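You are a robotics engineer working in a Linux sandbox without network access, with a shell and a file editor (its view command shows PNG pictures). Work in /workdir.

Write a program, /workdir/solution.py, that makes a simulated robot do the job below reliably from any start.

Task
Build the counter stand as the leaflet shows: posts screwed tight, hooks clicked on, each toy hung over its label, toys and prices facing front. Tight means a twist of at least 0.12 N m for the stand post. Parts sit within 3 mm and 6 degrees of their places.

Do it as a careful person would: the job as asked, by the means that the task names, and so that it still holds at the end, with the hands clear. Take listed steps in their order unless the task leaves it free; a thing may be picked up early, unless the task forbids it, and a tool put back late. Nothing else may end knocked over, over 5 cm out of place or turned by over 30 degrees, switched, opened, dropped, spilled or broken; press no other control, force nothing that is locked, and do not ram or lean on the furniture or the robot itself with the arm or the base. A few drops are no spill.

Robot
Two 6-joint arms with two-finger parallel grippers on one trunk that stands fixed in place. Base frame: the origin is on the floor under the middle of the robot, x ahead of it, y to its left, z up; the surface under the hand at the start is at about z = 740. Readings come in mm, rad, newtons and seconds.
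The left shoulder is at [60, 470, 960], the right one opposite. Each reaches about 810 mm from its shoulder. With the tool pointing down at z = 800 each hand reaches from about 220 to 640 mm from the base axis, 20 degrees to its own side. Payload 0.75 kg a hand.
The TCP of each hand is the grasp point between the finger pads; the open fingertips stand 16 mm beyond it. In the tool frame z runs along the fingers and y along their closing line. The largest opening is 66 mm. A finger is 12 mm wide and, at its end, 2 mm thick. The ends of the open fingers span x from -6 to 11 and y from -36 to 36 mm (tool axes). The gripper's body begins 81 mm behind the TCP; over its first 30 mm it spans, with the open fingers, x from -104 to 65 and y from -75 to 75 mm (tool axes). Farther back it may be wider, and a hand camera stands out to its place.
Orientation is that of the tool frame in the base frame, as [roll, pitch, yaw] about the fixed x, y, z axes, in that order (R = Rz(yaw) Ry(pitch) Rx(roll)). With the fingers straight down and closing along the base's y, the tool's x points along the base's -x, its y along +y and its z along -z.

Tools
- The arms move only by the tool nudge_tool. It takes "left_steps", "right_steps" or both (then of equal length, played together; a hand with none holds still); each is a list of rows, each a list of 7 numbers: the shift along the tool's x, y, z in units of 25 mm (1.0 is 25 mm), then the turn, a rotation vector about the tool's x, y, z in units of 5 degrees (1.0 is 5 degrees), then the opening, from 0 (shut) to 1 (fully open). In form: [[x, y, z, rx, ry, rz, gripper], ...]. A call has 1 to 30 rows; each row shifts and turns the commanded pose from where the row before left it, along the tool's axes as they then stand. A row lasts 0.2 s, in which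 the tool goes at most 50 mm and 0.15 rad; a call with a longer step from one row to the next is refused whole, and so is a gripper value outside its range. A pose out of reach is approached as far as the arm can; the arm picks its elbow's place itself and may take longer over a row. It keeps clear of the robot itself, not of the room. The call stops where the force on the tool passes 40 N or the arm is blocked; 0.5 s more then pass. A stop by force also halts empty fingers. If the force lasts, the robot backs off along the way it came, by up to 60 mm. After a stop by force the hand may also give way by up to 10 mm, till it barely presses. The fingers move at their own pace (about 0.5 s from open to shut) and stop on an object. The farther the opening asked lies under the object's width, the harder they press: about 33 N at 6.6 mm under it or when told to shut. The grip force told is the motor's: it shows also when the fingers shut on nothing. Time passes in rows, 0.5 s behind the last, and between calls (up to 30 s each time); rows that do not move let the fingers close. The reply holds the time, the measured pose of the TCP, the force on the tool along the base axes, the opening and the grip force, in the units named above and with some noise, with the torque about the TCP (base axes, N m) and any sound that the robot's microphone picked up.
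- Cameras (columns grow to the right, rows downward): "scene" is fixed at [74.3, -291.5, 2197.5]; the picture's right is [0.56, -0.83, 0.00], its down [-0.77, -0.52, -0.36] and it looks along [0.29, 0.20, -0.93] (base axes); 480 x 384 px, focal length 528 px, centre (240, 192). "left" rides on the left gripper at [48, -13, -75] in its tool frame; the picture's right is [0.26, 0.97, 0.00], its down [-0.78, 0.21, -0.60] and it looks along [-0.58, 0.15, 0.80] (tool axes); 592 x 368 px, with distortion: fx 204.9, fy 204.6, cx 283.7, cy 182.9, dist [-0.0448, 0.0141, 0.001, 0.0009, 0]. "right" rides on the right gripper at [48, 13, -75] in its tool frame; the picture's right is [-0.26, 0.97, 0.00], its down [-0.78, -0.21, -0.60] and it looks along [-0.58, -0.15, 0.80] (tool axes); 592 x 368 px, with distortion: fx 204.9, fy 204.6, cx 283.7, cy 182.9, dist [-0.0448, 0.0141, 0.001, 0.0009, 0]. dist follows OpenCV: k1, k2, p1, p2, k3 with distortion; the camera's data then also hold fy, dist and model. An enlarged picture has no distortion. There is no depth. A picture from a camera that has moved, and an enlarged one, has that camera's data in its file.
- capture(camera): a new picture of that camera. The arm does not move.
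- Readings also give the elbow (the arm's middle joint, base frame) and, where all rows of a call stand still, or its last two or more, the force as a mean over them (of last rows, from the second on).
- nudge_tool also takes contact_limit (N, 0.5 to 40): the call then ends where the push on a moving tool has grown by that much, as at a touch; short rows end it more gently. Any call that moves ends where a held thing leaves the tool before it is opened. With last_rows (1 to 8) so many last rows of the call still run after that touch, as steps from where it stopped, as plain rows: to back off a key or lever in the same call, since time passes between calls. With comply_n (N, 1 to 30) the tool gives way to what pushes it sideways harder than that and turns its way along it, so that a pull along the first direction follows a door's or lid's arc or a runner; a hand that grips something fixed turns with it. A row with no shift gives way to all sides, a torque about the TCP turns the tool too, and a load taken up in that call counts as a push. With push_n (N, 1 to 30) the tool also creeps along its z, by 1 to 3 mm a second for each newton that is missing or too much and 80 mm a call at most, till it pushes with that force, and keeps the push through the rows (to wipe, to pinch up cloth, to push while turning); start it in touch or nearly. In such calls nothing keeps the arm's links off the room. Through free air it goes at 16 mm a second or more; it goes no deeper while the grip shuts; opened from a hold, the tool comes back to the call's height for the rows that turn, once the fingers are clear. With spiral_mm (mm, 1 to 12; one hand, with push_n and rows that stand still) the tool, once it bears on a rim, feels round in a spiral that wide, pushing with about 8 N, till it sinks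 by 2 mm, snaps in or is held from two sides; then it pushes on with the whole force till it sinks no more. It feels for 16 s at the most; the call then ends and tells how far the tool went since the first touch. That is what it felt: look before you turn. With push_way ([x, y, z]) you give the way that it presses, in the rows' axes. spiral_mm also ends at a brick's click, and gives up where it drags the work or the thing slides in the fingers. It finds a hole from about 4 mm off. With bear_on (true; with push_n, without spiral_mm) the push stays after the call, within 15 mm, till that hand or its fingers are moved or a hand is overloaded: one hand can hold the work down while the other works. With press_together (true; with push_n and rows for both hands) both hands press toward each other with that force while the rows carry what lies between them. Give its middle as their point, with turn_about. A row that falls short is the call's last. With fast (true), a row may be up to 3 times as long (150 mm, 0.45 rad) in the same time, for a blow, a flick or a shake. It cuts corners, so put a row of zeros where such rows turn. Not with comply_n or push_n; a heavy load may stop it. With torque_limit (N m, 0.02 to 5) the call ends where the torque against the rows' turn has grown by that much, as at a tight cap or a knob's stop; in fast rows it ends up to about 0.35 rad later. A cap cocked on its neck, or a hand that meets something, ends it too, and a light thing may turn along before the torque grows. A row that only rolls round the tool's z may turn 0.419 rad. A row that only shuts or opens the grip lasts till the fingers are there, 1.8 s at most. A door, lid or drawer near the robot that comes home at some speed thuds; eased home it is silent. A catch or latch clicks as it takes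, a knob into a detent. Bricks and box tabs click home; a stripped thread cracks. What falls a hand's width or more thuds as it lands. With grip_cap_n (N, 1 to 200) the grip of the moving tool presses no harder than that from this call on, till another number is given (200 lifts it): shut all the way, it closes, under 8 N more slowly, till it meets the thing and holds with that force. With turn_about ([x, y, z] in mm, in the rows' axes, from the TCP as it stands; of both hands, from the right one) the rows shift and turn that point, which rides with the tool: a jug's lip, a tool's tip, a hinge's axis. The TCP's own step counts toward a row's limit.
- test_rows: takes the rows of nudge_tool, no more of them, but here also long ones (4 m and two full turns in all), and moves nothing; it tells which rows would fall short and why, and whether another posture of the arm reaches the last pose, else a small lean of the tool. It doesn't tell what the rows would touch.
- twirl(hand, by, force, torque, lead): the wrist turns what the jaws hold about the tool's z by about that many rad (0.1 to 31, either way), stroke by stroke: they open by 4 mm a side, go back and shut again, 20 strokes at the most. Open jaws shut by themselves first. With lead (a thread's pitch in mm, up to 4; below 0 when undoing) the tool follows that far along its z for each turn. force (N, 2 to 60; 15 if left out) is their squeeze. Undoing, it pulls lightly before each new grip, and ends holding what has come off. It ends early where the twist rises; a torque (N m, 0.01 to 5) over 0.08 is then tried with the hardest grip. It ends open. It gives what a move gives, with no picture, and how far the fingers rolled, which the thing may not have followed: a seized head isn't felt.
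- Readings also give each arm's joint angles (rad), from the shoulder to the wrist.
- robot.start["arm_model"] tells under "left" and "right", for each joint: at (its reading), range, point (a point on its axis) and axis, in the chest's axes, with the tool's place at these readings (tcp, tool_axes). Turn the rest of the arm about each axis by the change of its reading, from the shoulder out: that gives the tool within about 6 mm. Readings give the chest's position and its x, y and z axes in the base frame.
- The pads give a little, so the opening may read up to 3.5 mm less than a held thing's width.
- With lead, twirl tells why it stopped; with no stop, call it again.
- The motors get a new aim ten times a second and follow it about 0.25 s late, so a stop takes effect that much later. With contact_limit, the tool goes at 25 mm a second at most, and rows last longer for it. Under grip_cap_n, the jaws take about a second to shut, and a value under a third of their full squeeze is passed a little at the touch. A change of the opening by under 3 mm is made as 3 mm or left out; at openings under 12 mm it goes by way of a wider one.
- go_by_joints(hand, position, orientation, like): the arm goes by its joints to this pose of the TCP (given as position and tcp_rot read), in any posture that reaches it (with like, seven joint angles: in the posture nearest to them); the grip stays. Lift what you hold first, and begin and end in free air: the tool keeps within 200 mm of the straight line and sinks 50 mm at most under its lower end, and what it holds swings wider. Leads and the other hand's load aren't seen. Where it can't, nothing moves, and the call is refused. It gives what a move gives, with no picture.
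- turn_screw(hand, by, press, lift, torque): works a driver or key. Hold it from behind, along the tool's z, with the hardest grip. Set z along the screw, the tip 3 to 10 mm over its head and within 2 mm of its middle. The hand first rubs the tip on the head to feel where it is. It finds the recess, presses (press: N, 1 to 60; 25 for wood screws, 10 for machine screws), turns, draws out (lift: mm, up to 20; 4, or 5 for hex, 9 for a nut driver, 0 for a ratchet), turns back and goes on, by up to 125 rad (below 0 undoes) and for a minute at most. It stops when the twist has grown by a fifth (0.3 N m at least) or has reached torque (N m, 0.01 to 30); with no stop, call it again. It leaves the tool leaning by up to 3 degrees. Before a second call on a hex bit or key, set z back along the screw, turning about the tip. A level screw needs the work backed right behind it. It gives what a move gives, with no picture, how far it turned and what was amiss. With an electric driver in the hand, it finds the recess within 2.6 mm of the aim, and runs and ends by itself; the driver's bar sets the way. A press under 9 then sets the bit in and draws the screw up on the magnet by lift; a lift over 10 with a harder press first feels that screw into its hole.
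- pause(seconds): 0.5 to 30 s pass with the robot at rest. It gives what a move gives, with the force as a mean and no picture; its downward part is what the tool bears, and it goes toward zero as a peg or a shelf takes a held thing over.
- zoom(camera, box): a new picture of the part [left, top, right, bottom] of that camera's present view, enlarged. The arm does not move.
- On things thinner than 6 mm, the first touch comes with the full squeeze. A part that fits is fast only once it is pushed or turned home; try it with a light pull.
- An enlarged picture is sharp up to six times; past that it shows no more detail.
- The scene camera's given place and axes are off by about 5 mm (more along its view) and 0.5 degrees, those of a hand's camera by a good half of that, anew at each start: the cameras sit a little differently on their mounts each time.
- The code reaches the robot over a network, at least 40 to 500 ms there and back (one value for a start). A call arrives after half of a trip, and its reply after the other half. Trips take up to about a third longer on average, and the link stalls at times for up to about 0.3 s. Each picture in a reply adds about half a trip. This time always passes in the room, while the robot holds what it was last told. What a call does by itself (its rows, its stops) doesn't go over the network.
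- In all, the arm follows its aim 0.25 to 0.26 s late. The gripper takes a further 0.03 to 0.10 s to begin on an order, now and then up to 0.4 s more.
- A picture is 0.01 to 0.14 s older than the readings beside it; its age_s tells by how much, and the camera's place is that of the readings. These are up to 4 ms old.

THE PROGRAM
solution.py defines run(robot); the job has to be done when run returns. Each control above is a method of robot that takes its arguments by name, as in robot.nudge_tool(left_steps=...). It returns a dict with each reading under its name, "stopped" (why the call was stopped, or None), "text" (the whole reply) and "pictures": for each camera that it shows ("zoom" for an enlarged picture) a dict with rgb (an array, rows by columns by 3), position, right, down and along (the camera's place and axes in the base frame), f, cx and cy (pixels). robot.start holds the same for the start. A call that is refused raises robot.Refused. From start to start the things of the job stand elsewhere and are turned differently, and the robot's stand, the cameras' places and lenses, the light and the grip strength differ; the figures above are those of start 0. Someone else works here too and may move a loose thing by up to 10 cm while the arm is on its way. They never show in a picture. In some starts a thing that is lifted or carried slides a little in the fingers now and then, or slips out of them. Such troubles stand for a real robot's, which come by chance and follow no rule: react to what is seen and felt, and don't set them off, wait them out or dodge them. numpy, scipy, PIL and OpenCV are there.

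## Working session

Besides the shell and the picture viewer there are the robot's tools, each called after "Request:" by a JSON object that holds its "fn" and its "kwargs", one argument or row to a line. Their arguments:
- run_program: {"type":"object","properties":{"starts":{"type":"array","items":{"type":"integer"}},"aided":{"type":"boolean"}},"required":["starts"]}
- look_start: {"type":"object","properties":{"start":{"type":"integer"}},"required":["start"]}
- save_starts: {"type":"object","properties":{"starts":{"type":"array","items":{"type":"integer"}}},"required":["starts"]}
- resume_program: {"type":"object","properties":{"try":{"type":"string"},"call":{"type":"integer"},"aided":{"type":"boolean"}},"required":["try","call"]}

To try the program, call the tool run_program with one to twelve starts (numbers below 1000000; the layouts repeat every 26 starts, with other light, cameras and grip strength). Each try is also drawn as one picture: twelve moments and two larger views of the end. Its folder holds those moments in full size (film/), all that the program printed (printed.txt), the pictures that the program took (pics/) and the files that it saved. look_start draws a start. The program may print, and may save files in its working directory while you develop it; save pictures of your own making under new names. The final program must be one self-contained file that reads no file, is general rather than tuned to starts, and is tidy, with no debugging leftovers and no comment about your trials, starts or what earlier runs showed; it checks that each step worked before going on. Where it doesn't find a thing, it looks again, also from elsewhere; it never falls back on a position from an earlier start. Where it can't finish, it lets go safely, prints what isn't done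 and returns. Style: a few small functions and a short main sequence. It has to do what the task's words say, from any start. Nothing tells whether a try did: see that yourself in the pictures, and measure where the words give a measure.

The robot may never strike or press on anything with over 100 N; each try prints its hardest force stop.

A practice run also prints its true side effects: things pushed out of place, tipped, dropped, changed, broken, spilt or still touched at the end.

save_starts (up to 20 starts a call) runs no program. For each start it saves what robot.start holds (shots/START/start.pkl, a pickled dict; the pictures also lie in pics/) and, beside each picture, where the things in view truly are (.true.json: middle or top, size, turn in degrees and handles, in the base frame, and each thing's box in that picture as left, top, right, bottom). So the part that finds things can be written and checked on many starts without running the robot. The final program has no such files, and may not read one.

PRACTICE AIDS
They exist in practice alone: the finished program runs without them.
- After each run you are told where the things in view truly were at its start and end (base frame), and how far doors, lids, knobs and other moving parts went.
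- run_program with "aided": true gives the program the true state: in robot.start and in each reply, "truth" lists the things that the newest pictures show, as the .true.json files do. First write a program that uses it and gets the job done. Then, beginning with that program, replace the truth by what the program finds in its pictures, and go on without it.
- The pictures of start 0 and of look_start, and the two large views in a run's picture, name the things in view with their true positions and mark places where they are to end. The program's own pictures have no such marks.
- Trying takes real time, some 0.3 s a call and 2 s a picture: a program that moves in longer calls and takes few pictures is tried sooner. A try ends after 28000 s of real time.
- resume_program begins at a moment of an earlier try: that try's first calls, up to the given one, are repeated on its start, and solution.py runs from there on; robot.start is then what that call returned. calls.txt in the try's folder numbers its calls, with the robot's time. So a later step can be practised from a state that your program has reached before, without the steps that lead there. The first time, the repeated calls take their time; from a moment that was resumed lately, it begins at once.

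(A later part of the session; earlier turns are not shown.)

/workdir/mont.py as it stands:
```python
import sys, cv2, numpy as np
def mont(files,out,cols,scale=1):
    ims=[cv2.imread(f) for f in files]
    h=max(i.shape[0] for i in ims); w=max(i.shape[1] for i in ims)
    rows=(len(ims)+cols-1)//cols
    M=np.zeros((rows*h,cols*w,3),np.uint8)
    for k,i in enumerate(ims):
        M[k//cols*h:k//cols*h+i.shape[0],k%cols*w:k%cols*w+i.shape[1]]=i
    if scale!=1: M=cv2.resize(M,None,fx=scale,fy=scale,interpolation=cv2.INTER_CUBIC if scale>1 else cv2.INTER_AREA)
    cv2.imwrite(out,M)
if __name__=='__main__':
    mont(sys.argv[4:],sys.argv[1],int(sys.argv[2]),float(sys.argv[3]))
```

Request:
{"fn": "run_program", "kwargs": {
  "starts": [2],
  "aided": true
}}

```text
start 2: the program ran to its end; ended at 3 s after 13 calls; force stops 0; side effects: none; picture: runs/004_start2/film.png
truly, at the start (base frame, mm): stand base middle [506.0, 27.0, 752.0], turned -100.0 degrees; hook bar middle [647.0, -58.0, 765.0], turned 90.0 degrees; yellow toy card middle [500.0, 290.0, 751.0], turned 120.0 degrees; blue toy card middle [706.0, 357.0, 751.0], turned -124.0 degrees; green toy card middle [668.0, 438.0, 751.0], turned -154.0 degrees; pink toy card middle [292.0, 450.0, 751.0], turned 145.0 degrees; price ticket holder middle [553.0, -407.0, 753.0], turned 2.0 degrees; price ticket holder middle [339.0, -171.0, 753.0], turned -11.0 degrees; price ticket holder middle [409.0, -341.0, 753.0], turned -115.0 degrees; price ticket holder middle [465.0, -315.0, 753.0], turned 90.0 degrees; header sign middle [335.0, 98.0, 770.0], turned 78.0 degrees; stand post middle [536.0, 447.0, 864.0], turned -106.0 degrees; stand post middle [515.0, 374.0, 864.0],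 turned -106.0 degrees; display hook middle [536.0, -225.0, 769.0], turned -89.0 degrees; display hook middle [556.0, -262.0, 782.0], turned -90.0 degrees; display hook middle [556.0, -308.0, 782.0], turned -90.0 degrees
truly, at the end (base frame, mm): stand base middle [506.0, 27.0, 752.0], turned -100.0 degrees; hook bar middle [647.0, -58.0, 765.0], turned 90.0 degrees; yellow toy card middle [500.0, 290.0, 751.0], turned 120.0 degrees; blue toy card middle [706.0, 357.0, 751.0], turned -124.0 degrees; green toy card middle [668.0, 438.0, 751.0], turned -154.0 degrees; pink toy card middle [292.0, 450.0, 751.0], turned 145.0 degrees; price ticket holder middle [553.0, -407.0, 753.0], turned 2.0 degrees; price ticket holder middle [339.0, -171.0, 753.0], turned -11.0 degrees; price ticket holder middle [409.0, -341.0, 753.0], turned -115.0 degrees; price ticket holder middle [465.0, -315.0, 753.0], turned 90.0 degrees; header sign middle [335.0, 98.0, 770.0], turned 78.0 degrees; stand post middle [536.0, 447.0, 864.0], turned -106.0 degrees; stand post middle [515.0, 374.0, 864.0], turned -106.0 degrees; display hook middle [536.0, -225.0, 769.0], turned -89.0 degrees; display hook middle [556.0, -262.0, 782.0], turned -90.0 degrees; display hook middle [556.0, -308.0, 782.0], turned -90.0 degrees
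2, -0.7516]), 'along': array([ 0.4978,  0.5631, -0.6596]), 'f': 2379.3, 'cx': 1200.0, 'cy': 294.0, 'age_s': 0.054, 'rgb': (384, 480, 3)}
6.00 times; it has an f, cx and cy of its own
[{'name': 'stand base', 'centre': [506.0, 27.0, 752.0], 'size': [384.0, 136.0, 25.0], 'yaw': -100.0, 'tilt': 0, 'foot_top_z': [740.0, 765.0]}, {'name': 'hook bar', 'centre': [647.0, -58.0, 765.0], 'size': [364.0, 24.0, 50.0], 'yaw': 90.0, 'tilt': 0, 'foot_top_z': [740.0, 790.0]}, {'name': 'yellow toy card', 'centre': [500.0, 290.0, 751.0], 'size': [72.0, 22.0, 112.0], 'yaw': 120.0, 'tilt': 90, 'foot_top_z': [740.0, 762.0]}, {'name': 'blue toy card', 'centre': [706.0, 357.0, 751.0], 'size': [72.0, 22.0, 112.0], 'yaw': -124.0, 'tilt': 90, 'foot_top_z': [740.0, 762.0]}, {'name': 'green toy card', 'centre': [668.0, 438.0, 751.0], 'size': [72.0, 22.0, 112.0], 'yaw': -154.0, 'tilt': 91, 'foot_top_z': [739.0, 763.0]}, {'name': 'pink toy card', 'centre': [292.0, 450.0, 751.0], 'size': [72.0, 22.0, 112.0], 'yaw': 145.0, 'tilt': 90, 'foot_top_z': [740.0, 762.0]}, {'name': 'price ticket holder', 'centre': [553.0, -407.0, 753.0], 'size': [52.0, 11.0, 26.0], 'yaw': 2.0, 'tilt': 0, 'foot_top_z': [740.0, 766.0]}, {'name': 'price ticket holder', 'centre': [339.0, -171.0, 753.0], 'size': [52.0, 11.0, 26.0], 'yaw': -11.0, 'tilt': 0, 'foot_top_z': [740.0, 766.0]}, {'name': 'price ticket holder', 'centre': [409.0, -341.0, 753.0], 'size': [52.0, 11.0, 26.0], 'yaw': -115.0, 'tilt': 0, 'foot_top_z': [740.0, 766.0]}, {'name': 'price ticket holder', 'centre': [465.0, -315.0, 753.0], 'size': [52.0, 11.0, 26.0], 'yaw': 90.0, 'tilt': 0, 'foot_top_z': [740.0, 766.0]}, {'name': 'header sign', 'centre': [335.0, 98.0, 770.0], 'size': [364.0, 20.0, 60.0], 'yaw': 78.0, 'tilt': 0, 'foot_top_z': [740.0, 800.0]}, {'name': 'stand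 post', 'centre': [536.0, 447.0, 864.0], 'size': [28.0, 28.0, 220.0], 'yaw': -106.0, 'tilt': 0, 'foot_top_z': [754.0, 974.0]}, {'name': 'stand post', 'centre': [515.0, 374.0, 864.0], 'size': [28.0, 28.0, 220.0], 'yaw': -106.0, 'tilt': 0, 'foot_top_z': [754.0, 974.0]}, {'name': 'display hook', 'centre': [536.0, -225.0, 769.0], 'size': [24.0, 88.0, 48.0], 'yaw': -89.0, 'tilt': 5, 'foot_top_z': [741.0, 797.0]}, {'name': 'display hook', 'centre': [556.0, -262.0, 782.0], 'size': [24.0, 88.0, 48.0], 'yaw': -90.0, 'tilt': 3, 'foot_top_z': [756.0, 808.0]}, {'name': 'display hook', 'centre': [556.0, -308.0, 782.0], 'size': [24.0, 88.0, 48.0], 'yaw': -90.0, 'tilt': 3, 'foot_top_z': [756.0, 808.0]}]
```

```bash
cd /workdir/runs/004_start2; ls -R . | head -80; cat calls.txt; head -c 1500 printed.txt; python3 ../../mont.py /workdir/tmp/a.png 3 1.35 l1.png l2.png l3.png l4.png l5.png l6.png;  python3 ../../mont.py /workdir/tmp/b.png 3 1.35 hooks.png price.png base.png bar.png cards.png card2.png
```

```text
.:
bar.png
base.png
calls.txt
card2.png
cards.png
film
film.png
hooks.png
l1.png
l2.png
l3.png
l4.png
l5.png
l6.png
leaf.png
pics
price.png
printed.txt
solution.py

./film:
00_0s.png
01_0s.png
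02_0s.png
03_0s.png
04_0s.png
05_0s.png
06_3s.png
07_3s.png
08_3s.png
09_3s.png
10_3s.png
11_3s.png

./pics:
000_left.json
000_left.png
000_right.json
000_right.png
000_scene.json
000_scene.png
001_zoom.json
001_zoom.png
002_zoom.json
002_zoom.png
003_zoom.json
003_zoom.png
004_zoom.json
004_zoom.png
005_zoom.json
005_zoom.png
006_zoom.json
006_zoom.png
007_zoom.json
007_zoom.png
008_zoom.json
008_zoom.png
009_zoom.json
009_zoom.png
010_zoom.json
010_zoom.png
011_zoom.json
011_zoom.png
012_zoom.json
012_zoom.png
013_zoom.json
013_zoom.png
1 0.1 s zoom
2 0.3 s zoom
3 0.5 s zoom
4 0.8 s zoom
5 1.0 s zoom
6 1.2 s zoom
7 1.4 s zoom
8 1.7 s zoom
9 1.9 s zoom
10 2.1 s zoom
11 2.4 s zoom
12 2.6 s zoom
13 2.8 s zoom
['stopped', 'text', 't', 'left_position', 'left_tcp_rot', 'left_wrist_force', 'left_moment', 'left_width', 'left_gripper_force', 'left_joint angles', 'left_elbow', 'right_position', 'right_tcp_rot', 'right_wrist_force', 'right_moment', 'right_width', 'right_gripper_force', 'right_joint angles', 'right_elbow', 'chest position', 'chest axes', 'truth', 'pictures', 'arm_model']
['Refused', '__class__', '__delattr__', '__dict__', '__dir__', '__doc__', '__eq__', '__firstlineno__', '__format__', '__ge__', '__getattr__', '__getattribute__', '__getstate__', '__gt__', '__hash__', '__init__', '__init_subclass__', '__le__', '__lt__', '__module__', '__ne__', '__new__', '__reduce__', '__reduce_ex__', '__repr__', '__setattr__', '__sizeof__', '__static_attributes__', '__str__', '__subclasshook__', '__weakref__', '_answer', '_n', 'start']
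{'name': 'stand base', 'centre': [506.0, 27.0, 752.0], 'size': [384.0, 136.0, 25.0], 'yaw': -100.0, 'tilt': 0, 'foot_top_z': [740.0, 765.0]}
{'name': 'hook bar', 'centre': [647.0, -58.0, 765.0], 'size': [364.0, 24.0, 50.0], 'yaw': 90.0, 'tilt': 0, 'foot_top_z': [740.0, 790.0]}
{'name': 'yellow toy card', 'centre': [500.0, 290.0, 751.0], 'size': [72.0, 22.0, 112.0], 'yaw': 120.0, 'tilt': 90, 'foot_top_z': [740.0, 762.0]}
{'name': 'blue toy card', 'centre': [706.0, 357.0, 751.0], 'size': [72.0, 22.0, 112.0], 'yaw': -124.0, 'tilt': 90, 'foot_top_z': [740.0, 762.0]}
{'name': 'green toy card', 'centre': [668.0, 438.0, 751.0], 'size': [72.0, 22.0, 112.0], 'yaw': -
```

View /workdir/tmp/a.png

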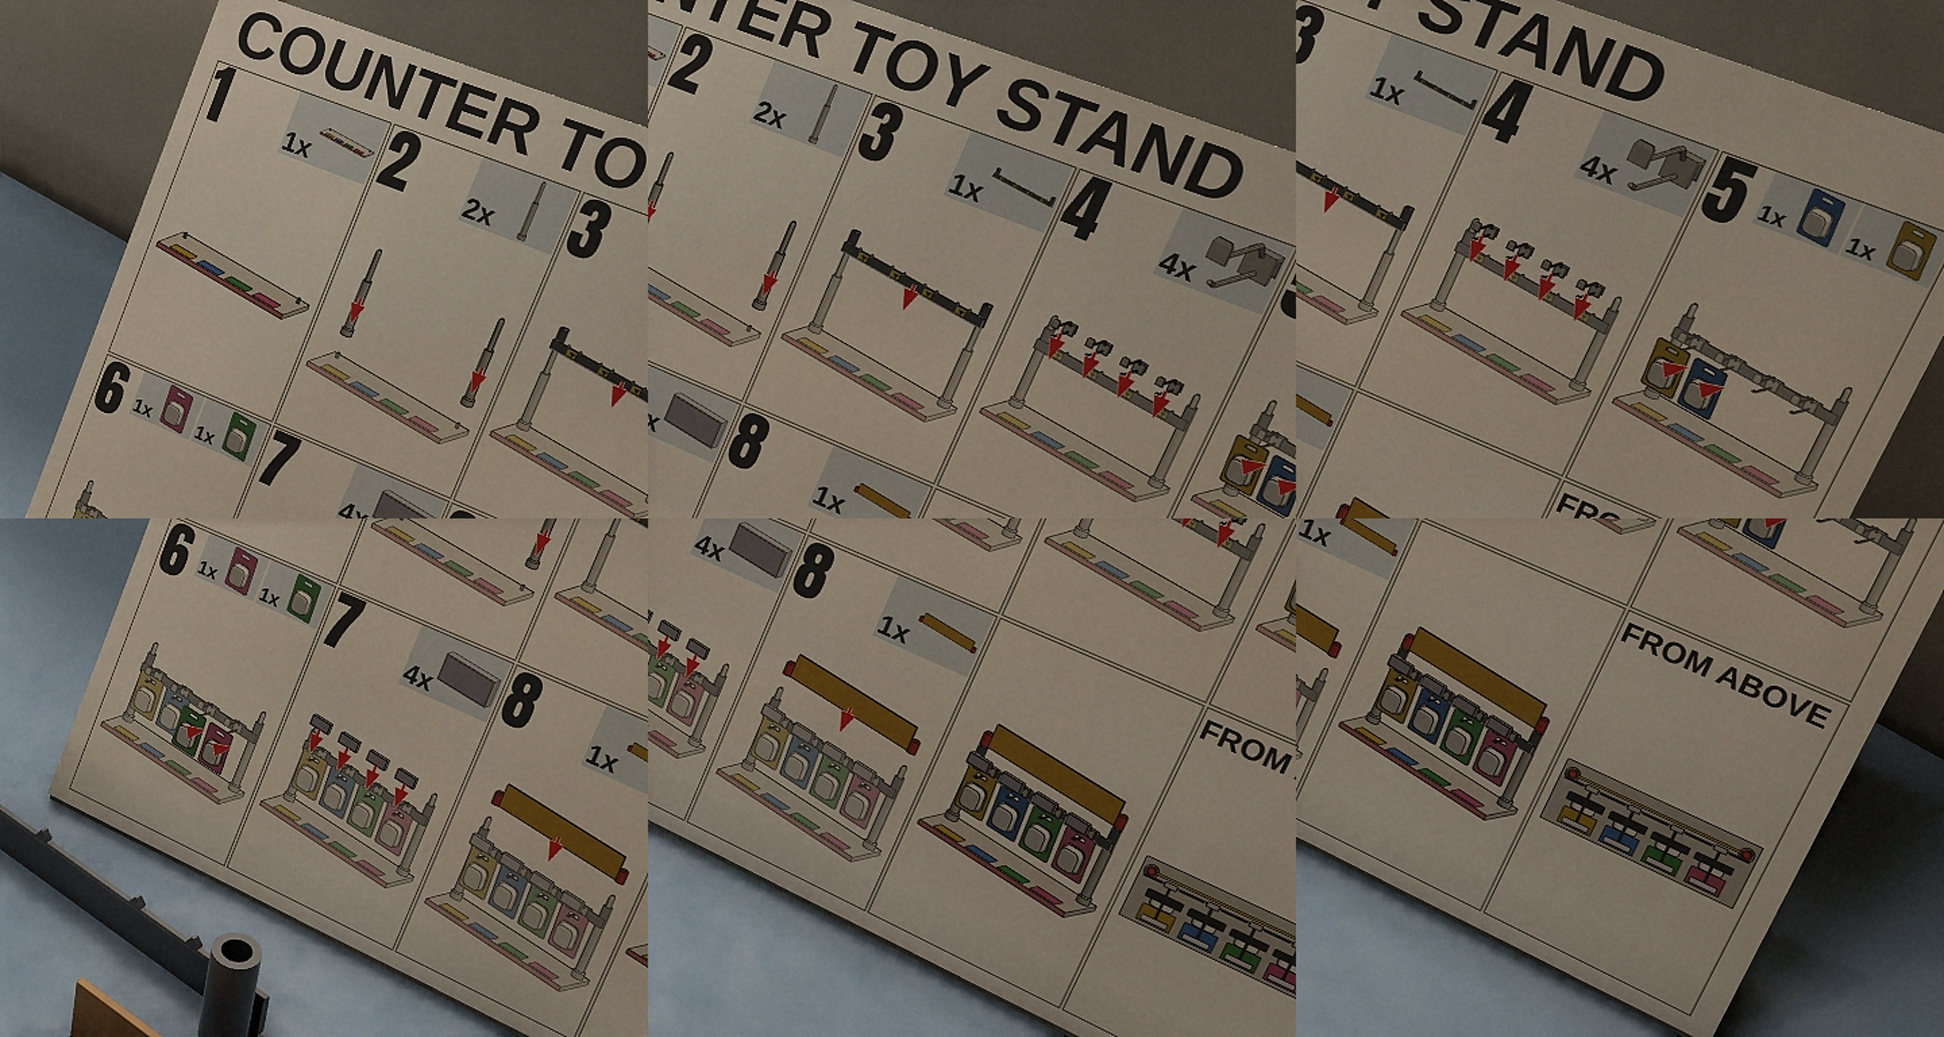

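View /workdir/tmp/b.png

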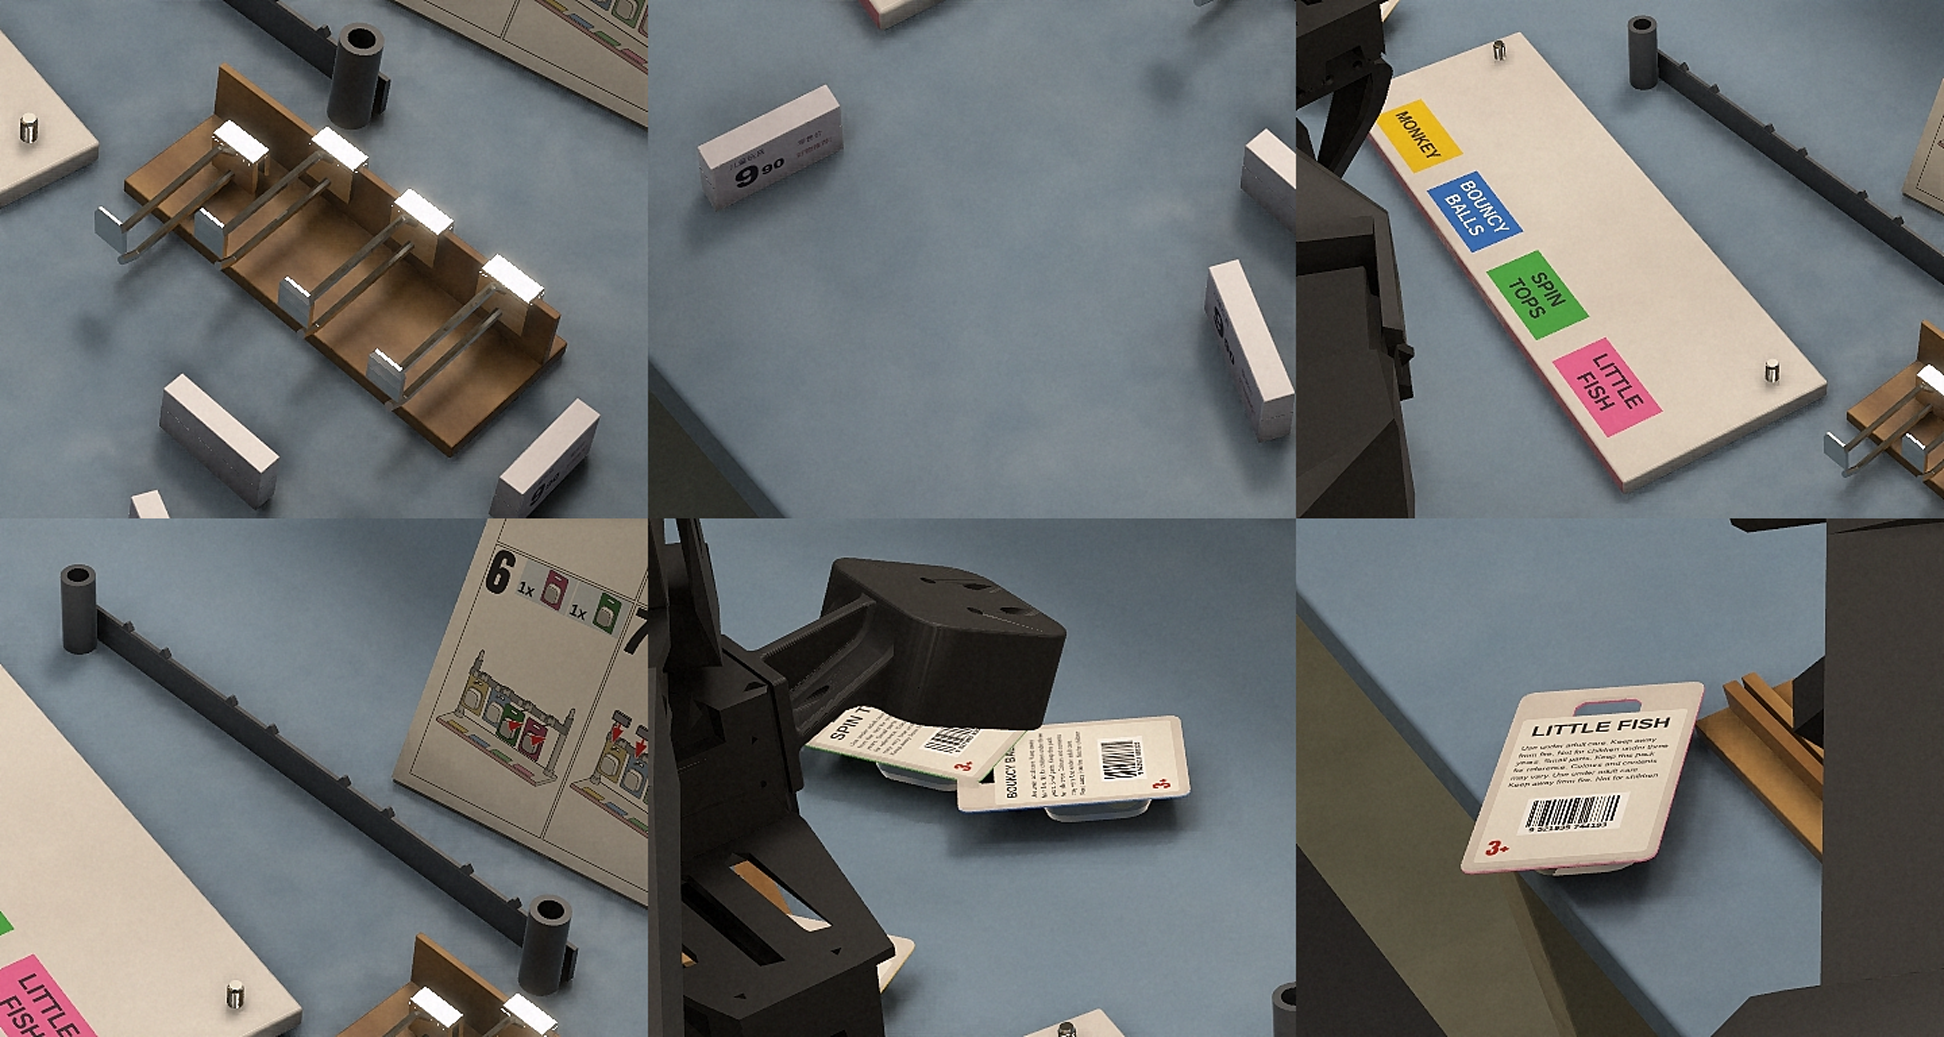

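View /workdir/runs/004_start2/film.png

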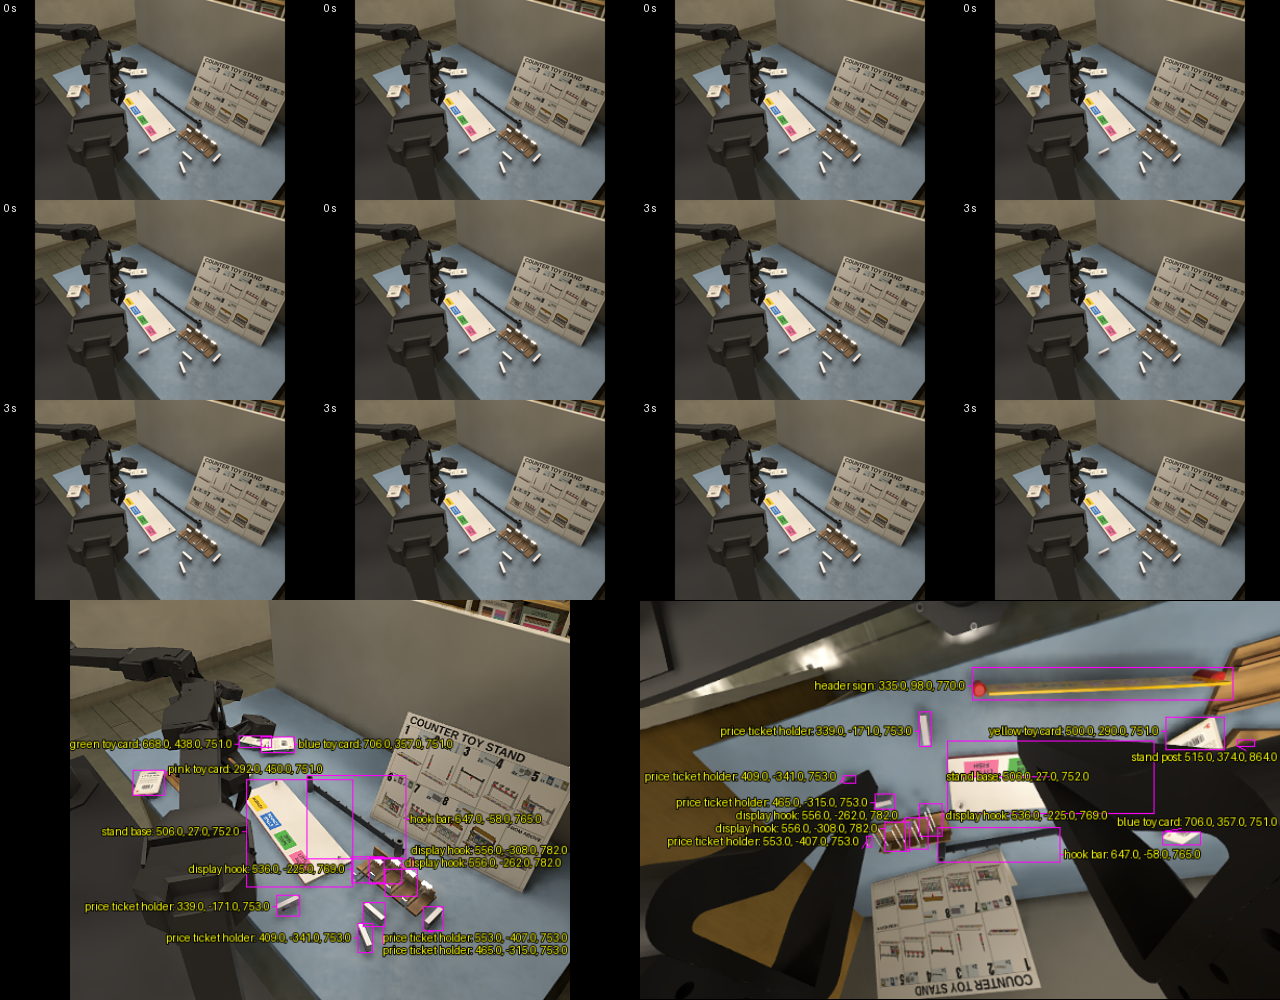

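```bash
cd /workdir; cat > truthlib.py <<'E'
import json
def things(s):
    th={}
    for c in ['scene','left','right']:
        for t in json.load(open(f'/workdir/shots/{s}/pics/000_{c}.true.json'))['things']:
            th[(t['name'],tuple(t['centre']))]=t
    return [th[k] for k in sorted(th)]
E
python3 - <<'E'
from truthlib import *
import json
f=lambda t:'(%d,%d,%d|%d,%d)'%(*t['centre'],t['yaw'],t['tilt'])
for key in ['card','display','price',('base','bar','sign','post')]:
    print(key)
    for s in list(range(0,28)):
        print(s,' '.join((t['name'].split()[0][0] if key=='card' else t['name'].split()[1][:4] if isinstance(key,tuple) else '')+f(t) for t in things(s) if (any(k in t['name'] for k in key) if isinstance(key,tuple) else key in t['name'])))
print({t['name'] for s in range(40) for t in things(s)})
for s in range(0,40):
    j=json.load(open(f'/workdir/shots/{s}/pics/000_scene.json')); print(s,j['position'],j['f'],end=' | ')
E
```

```text
card
0 b(445,556,751|-176,90) g(764,490,751|148,90) p(390,428,757|88,80) y(371,299,755|34,90)
1 b(464,498,758|43,84) g(575,271,751|-83,90) p(326,353,751|88,90) y(520,385,755|-119,89)
2 b(706,357,751|-124,90) g(668,438,751|-154,91) p(292,450,751|145,90) y(500,290,751|120,90)
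3 b(416,537,751|5,90) g(716,150,751|2,90) p(681,249,752|34,89) y(256,591,751|138,90)
4 b(444,488,751|174,90) g(700,289,751|-99,90) p(309,528,751|42,90) y(559,502,751|169,90)
5 b(269,470,751|88,90) g(666,324,751|69,90) p(458,490,755|-112,90) y(592,489,751|-10,90)
6 b(713,204,751|-3,90) g(303,307,754|-58,100) p(503,432,751|-144,90) y(478,576,751|-65,90)
7 b(642,87,752|106,89) g(454,361,751|93,90) p(664,363,751|135,90) y(687,131,751|-165,90)
8 b(754,346,751|-171,90) g(627,489,751|169,90) p(275,181,751|-175,90) y(407,473,800|45,10)
9 b(582,369,751|117,90) g(279,280,758|103,118) p(369,559,751|-16,90) y(355,254,754|-63,90)
10 b(327,393,757|48,84) g(309,219,751|-74,90) p(510,476,751|-171,90) y(556,314,751|-174,90)
11 b(435,450,751|-55,90) g(486,575,751|-154,90) p(267,567,751|-63,90) y(648,200,751|-7,90)
12 b(431,329,751|119,90) g(242,515,754|-169,99) p(329,441,751|-85,90) y(536,269,751|-9,90)
13 b(303,379,771|110,90) g(539,480,751|67,90) p(472,313,751|143,90) y(576,170,761|-17,77)
14 b(424,554,751|161,90) g(261,461,755|-165,92) p(349,543,766|127,90) y(601,518,751|113,90)
15 b(603,583,751|-123,90) g(314,466,754|-95,100) p(480,540,751|-178,90) y(339,579,751|-37,90)
16 b(298,345,751|-27,90) g(507,318,751|-83,90) p(701,492,751|58,90) y(481,473,751|-117,90)
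17 b(329,337,756|39,90) g(753,276,751|-95,90) p(496,500,751|-13,90) y(432,638,751|143,90)
18 b(286,266,757|156,86) g(632,70,751|96,90) p(430,312,751|-138,90) y(639,280,751|165,90)
19 b(481,499,751|-47,90) g(259,384,754|-76,98) p(278,470,754|-160,100) y(465,281,751|-106,90)
20 b(318,330,755|-25,94) g(581,505,751|-165,90) p(566,320,751|-85,90) y(380,555,751|-67,90)
21 b(386,428,752|34,89) g(271,207,751|92,90) p(458,420,751|150,90) y(685,230,751|-174,90)
22 b(393,43,752|56,89) g(486,432,770|-95,70) p(535,439,751|175,90) y(446,579,751|-69,90)
23 b(535,563,751|-107,90) g(737,364,751|19,90) p(502,309,751|91,90) y(287,486,751|-91,90)
24 b(425,634,751|-65,90) g(463,458,751|-114,90) p(265,454,755|148,90) y(689,194,751|-61,90)
25 b(473,433,751|-5,90) g(446,352,751|9,91) p(259,435,756|-165,92) y(372,595,751|137,90)
26 b(445,556,751|-176,90) g(764,490,751|148,90) p(390,428,757|88,80) y(371,299,755|34,90)
27 b(464,498,758|43,84) g(575,271,751|-83,90) p(326,353,751|88,90) y(520,385,755|-119,89)
display
0 (547,-106,750|-152,90) (573,-206,782|-88,3) (575,-252,782|-88,3)
1 (606,-308,782|-90,3) (606,-262,782|-90,3) (606,-216,782|-90,3)
2 (536,-225,769|-89,5) (556,-308,782|-90,3) (556,-262,782|-90,3)
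3 (502,-177,782|-90,3) (503,-269,782|-90,3) (503,-223,782|-90,3)
4 (497,-318,782|-76,3) (509,-362,782|-76,3) (520,-407,782|-76,3)
5 (556,-308,782|-90,3) (556,-262,782|-90,3) (587,-162,750|164,90)
6 (588,-274,782|-118,3) (609,-233,782|-118,3) (655,-156,762|-125,3)
7 (469,-243,782|-76,3) (480,-288,782|-76,3) (491,-333,782|-76,3)
8 (576,-296,782|-90,3) (576,-250,782|-90,3) (576,-204,782|-90,3)
9 (519,-207,782|-77,3) (530,-251,782|-77,3) (540,-296,782|-77,3)
10 (556,-308,782|-90,3) (556,-262,782|-90,3) (556,-216,782|-90,3)
11 (582,-246,782|-96,3) (587,-200,782|-96,3) (592,-154,782|-96,3)
12 (473,-230,782|-88,3) (475,-276,782|-88,3) (477,-322,782|-88,3)
13 (506,-358,782|-90,3) (506,-312,782|-90,3) (506,-266,782|-90,3)
14 (535,-334,782|-90,3) (535,-288,782|-90,3) (535,-242,782|-90,3)
15 (561,-235,782|-96,3) (562,-128,770|-122,4) (566,-189,782|-96,3)
16 (557,-244,782|-73,3) (571,-288,782|-73,3) (584,-332,782|-73,3)
17 (593,-85,750|-168,90) (597,-214,782|-75,3) (609,-259,782|-75,3)
18 (551,-418,782|-95,3) (555,-372,782|-95,3) (558,-326,782|-95,3)
19 (520,-351,782|-96,3) (525,-305,782|-96,3) (573,-234,766|103,10)
20 (562,-293,782|-102,3) (571,-248,782|-102,3) (581,-203,782|-102,3)
21 (556,-408,782|-90,3) (556,-362,782|-90,3) (556,-316,782|-90,3)
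22 (535,-283,782|-110,3) (551,-239,782|-110,3) (567,-196,782|-110,3)
23 (556,-308,782|-90,3) (556,-262,782|-90,3) (581,-162,754|88,85)
24 (553,-156,782|-86,3) (557,-202,782|-86,3) (560,-248,782|-86,3)
25 (506,-258,782|-90,3) (506,-212,782|-90,3) (506,-166,782|-90,3)
26 (547,-106,750|-152,90) (573,-206,782|-88,3) (574,-252,782|-88,3)
27 (606,-308,782|-90,3) (606,-262,782|-90,3) (606,-216,782|-90,3)
price
0 (331,-237,753|-173,0) (372,-354,753|169,0) (381,-197,753|174,0) (416,-282,753|46,0)
1 (414,-224,753|-153,0) (432,-379,753|175,0) (507,-310,753|109,0) (627,-431,753|-99,0)
2 (339,-171,753|-11,0) (409,-341,753|-115,0) (465,-315,753|90,0) (553,-407,753|2,0)
3 (277,-339,753|132,0) (335,-316,753|-76,0) (458,-401,753|-1,0) (492,-108,753|-97,0)
4 (224,23,753|97,0) (285,-290,753|-158,0) (315,-485,753|-156,0) (347,-405,753|25,0)
5 (274,-98,753|-94,0) (285,-294,753|-50,0) (454,-262,753|33,0) (463,-347,753|-50,0)
6 (329,-414,753|89,0) (333,-194,753|16,0) (335,-113,753|-117,0) (458,-408,753|38,0)
7 (332,-284,753|-108,0) (376,-323,753|92,0) (423,-469,753|-61,0) (592,-273,753|85,0)
8 (352,-197,753|176,0) (368,-441,753|-164,0) (423,-321,753|43,0) (436,-184,753|-95,0)
9 (308,-421,753|-13,0) (383,-329,753|-68,0) (475,-440,753|22,0) (652,-329,753|177,0)
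10 (387,-202,753|-3,0) (404,-424,753|-71,0) (485,-242,753|-83,0) (664,-141,753|-124,0)
11 (264,-131,753|-86,0) (399,-429,753|118,0) (413,-337,753|-2,0) (416,-231,753|-166,0)
12 (243,-215,753|82,0) (328,-224,753|105,0) (366,-119,753|-35,0) (446,-157,753|-70,0)
13 (276,-346,753|-15,0) (288,-499,753|15,0) (349,-229,753|-39,0) (447,-452,753|179,0)
14 (355,-407,753|81,0) (392,-380,753|88,0) (437,-246,753|-16,0) (452,-328,753|-111,0)
15 (354,-357,753|138,0) (360,-188,753|-101,0) (361,-87,753|8,0) (428,-131,753|65,0)
16 (297,-367,753|-84,0) (333,-269,753|38,0) (471,-465,753|177,0) (618,-439,753|18,0)
17 (354,40,753|-77,0) (384,-74,753|88,0) (408,-401,753|-116,0) (552,-383,753|-88,0)
18 (252,-369,753|-119,0) (355,-343,753|50,0) (405,-422,753|-83,0) (633,-166,753|49,0)
19 (314,-182,753|132,0) (316,-424,753|-3,0) (320,-31,753|-109,0) (385,-298,753|-46,0)
20 (332,-364,753|92,0) (386,-396,753|-51,0) (414,-307,753|-72,0) (556,-429,753|155,0)
21 (329,-289,753|-174,0) (392,-362,753|-170,0) (455,-449,753|139,0) (630,-227,753|57,0)
22 (367,-66,753|74,0) (413,-236,753|118,0) (570,-125,753|128,0) (582,-443,753|-176,0)
23 (336,-210,753|32,0) (409,-220,753|115,0) (412,-362,753|107,0) (510,-399,753|2,0)
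24 (266,-363,753|100,0) (391,-134,753|151,0) (406,-420,753|160,0) (406,-275,753|-155,0)
25 (235,-210,753|131,0) (285,-331,753|135,0) (291,-177,753|-86,0) (355,-197,753|-29,0)
26 (331,-237,753|-173,0) (372,-354,753|169,0) (381,-197,753|174,0) (416,-282,753|46,0)
27 (414,-224,753|-153,0) (432,-378,753|175,0) (507,-310,753|109,0) (627,-431,753|-99,0)
('base', 'bar', 'sign', 'post')
0 sign(292,53,770|-91,0) bar(435,34,765|-102,0) base(593,144,752|-90,0) post(585,387,864|-90,0) post(585,463,864|-90,0)
1 sign(355,-18,770|-90,0) bar(412,102,765|-91,0) base(542,37,752|-80,0) post(686,418,864|-84,0) post(694,342,864|-84,0)
2 sign(335,98,770|78,0) bar(647,-58,765|90,0) base(506,27,752|-100,0) post(515,374,864|-106,0) post(536,447,864|-106,0)
3 sign(302,-56,770|93,0) bar(359,88,765|-90,0) base(465,136,752|-91,0) post(555,405,864|-101,0) post(570,479,864|-101,0)
4 sign(276,-28,770|-89,0) bar(326,-54,765|-90,0) base(490,-7,752|-100,0) post(498,325,864|-73,0) post(520,253,864|-73,0)
5 sign(322,50,770|-90,0) bar(410,50,765|-90,0) base(525,50,752|-90,0) post(585,337,864|-90,0) post(585,413,864|-90,0)
6 sign(278,42,770|92,0) bar(413,42,765|-91,0) base(525,50,752|-90,0) post(618,321,864|-93,0) post(621,397,864|-93,0)
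7 sign(265,25,770|-86,0) bar(371,-46,765|88,0) base(475,60,752|-90,0) post(535,337,864|-90,0) post(535,413,864|-90,0)
8 sign(351,64,770|-87,0) bar(421,69,765|-93,0) base(546,38,752|-96,0) post(608,358,864|-87,0) post(613,282,864|-87,0)
9 sign(325,-44,770|-97,0) bar(410,50,765|-90,0) base(522,50,752|-89,0) post(697,342,864|-67,0) post(727,272,864|-67,0)
10 sign(308,-14,770|-84,0) bar(410,50,765|-90,0) base(516,35,752|-87,0) post(653,439,864|-79,0) post(668,364,864|-79,0)
11 sign(304,126,770|-91,0) bar(366,72,765|90,0) base(475,100,752|-90,0) post(574,401,864|-111,0) post(602,472,864|-111,0)
12 sign(218,100,770|-90,0) bar(288,44,765|95,0) base(541,55,752|-19,0) post(480,446,864|-82,0) post(491,371,864|-82,0)
13 sign(334,0,770|-94,0) bar(410,29,765|90,0) base(544,-31,752|-89,0) post(599,359,864|-51,0) post(647,300,864|-51,0)
14 sign(256,104,770|-94,0) bar(347,41,765|84,0) base(498,40,752|-86,0) post(454,369,864|-79,0) post(468,294,864|-79,0)
15 sign(297,67,770|-88,0) bar(381,148,765|-78,0) base(541,140,752|-95,0) post(585,387,864|-90,0) post(585,463,864|-90,0)
16 sign(331,46,770|-87,0) bar(417,-204,765|-98,0) base(559,52,752|-94,0) post(637,313,864|-112,0) post(665,384,864|-112,0)
17 sign(308,64,770|-88,0) bar(424,114,765|-91,0) base(533,124,752|89,0) post(585,387,864|-90,0) post(585,463,864|-90,0)
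18 sign(263,-77,770|97,0) bar(362,-100,765|-89,0) base(467,-68,752|-92,0) post(535,237,864|-90,0) post(535,313,864|-90,0)
19 sign(260,41,770|-88,0) bar(394,-28,765|89,0) base(531,7,752|87,0) post(587,286,864|-107,0) post(609,359,864|-107,0)
20 sign(308,-52,770|82,0) bar(429,98,765|-97,0) base(564,37,752|-89,0) post(688,226,864|-105,0) post(708,299,864|-105,0)
21 sign(322,-50,770|-90,0) bar(410,-50,765|-90,0) base(525,-50,752|-90,0) post(585,237,864|-90,0) post(585,313,864|-90,0)
22 sign(298,166,770|-93,0) bar(436,46,765|-86,0) base(676,176,752|175,0) post(623,428,864|-75,0) post(642,354,864|-75,0)
23 sign(316,59,770|81,0) bar(408,76,765|-90,0) base(540,37,752|-92,0) post(542,387,864|-90,0) post(542,463,864|-90,0)
24 sign(297,18,770|90,0) bar(349,123,765|-88,0) base(460,103,752|-89,0) post(581,416,864|-91,0) post(583,492,864|-91,0)
25 sign(263,80,770|-81,0) bar(349,101,765|-90,0) base(491,70,752|-88,0) post(583,318,864|-107,0) post(604,391,864|-107,0)
26 sign(292,53,770|-91,0) bar(435,34,765|-102,0) base(593,144,752|-90,0) post(585,387,864|-90,0) post(585,463,864|-90,0)
27 sign(355,-18,770|-90,0) bar(412,102,765|-91,0) base(542,37,752|-80,0) post(686,418,864|-84,0) post(694,342,864|-84,0)
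{'display hook', 'header sign', 'yellow toy card', 'pink toy card', 'blue toy card', 'green toy card', 'hook bar', 'stand post', 'price ticket holder', 'stand base'}
0 [74.3, -291.5, 2197.5] 527.5 | 1 [63.4, -294.2, 2194.4] 499.1 | 2 [33.8, -631.2, 1548.2] 396.6 | 3 [-54.5, -550.0, 2073.3] 490.0 | 4 [34.5, 170.2, 1900.9] 385.1 | 5 [148.6, -63.3, 1960.9] 370.0 | 6 [19.7, -25.1, 2312.3] 527.5 | 7 [253.0, 276.1, 1831.3] 359.7 | 8 [170.0, -677.8, 1641.5] 367.8 | 9 [144.3, -547.5, 1698.7] 336.5 | 10 [245.9, -214.7, 1916.0] 361.7 | 11 [65.8, -197.2, 2254.8] 527.5 | 12 [35.9, 235.7, 2263.0] 527.5 | 13 [5.1, -72.9, 2290.0] 527.5 | 14 [-100.3, 552.3, 1758.4] 373.2 | 15 [30.4, -238.0, 2200.2] 527.5 | 16 [114.6, 484.8, 2207.6] 446.2 | 17 [40.9, 127.0, 2271.9] 496.9 | 18 [34.7, -339.7, 1889.2] 360.4 | 19 [-20.8, -345.1, 2232.3] 523.5 | 20 [-169.9, -642.5, 1454.1] 362.6 | 21 [26.9, -72.0, 2271.1] 516.6 | 22 [-27.7, -309.8, 1721.8] 406.6 | 23 [210.2, -457.7, 1773.6] 302.6 | 24 [151.5, 265.4, 1946.8] 331.3 | 25 [-799.1, 1018.7, 2008.5] 527.5 | 26 [151.9, 223.1, 1902.7] 414.5 | 27 [352.2, -645.4, 1662.3] 360.0 | 28 [289.4, -859.3, 1946.5] 508.5 | 29 [-28.0, 1.4, 2261.2] 527.5 | 30 [35.5, 92.2, 1908.0] 412.6 | 31 [23.9, -645.1, 1653.3] 430.8 | 32 [-21.0, -98.5, 2291.4] 527.5 | 33 [33.9, -76.2, 2187.1] 527.5 | 34 [41.2, -616.6, 1636.6] 388.5 | 35 [273.9, -196.5, 1916.5] 319.5 | 36 [191.8, 74.9, 1938.3] 431.1 | 37 [69.3, 254.2, 1907.4] 436.5 | 38 [62.8, 471.1, 2215.4] 403.5 | 39 [54.4, -292.2, 1897.2] 325.3 | 
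```

```bash
cd /workdir; python3 mont.py tmp/a.png 4 1.0 shots/{6,7,8,9,10,11,12,13,14,15,16,17}/pics/000_scene.png;  python3 mont.py tmp/b.png 4 1.0 shots/{18,19,20,21,22,23,24,25,26,27,28,29}/pics/000_scene.png
```

```text
(no output)
```

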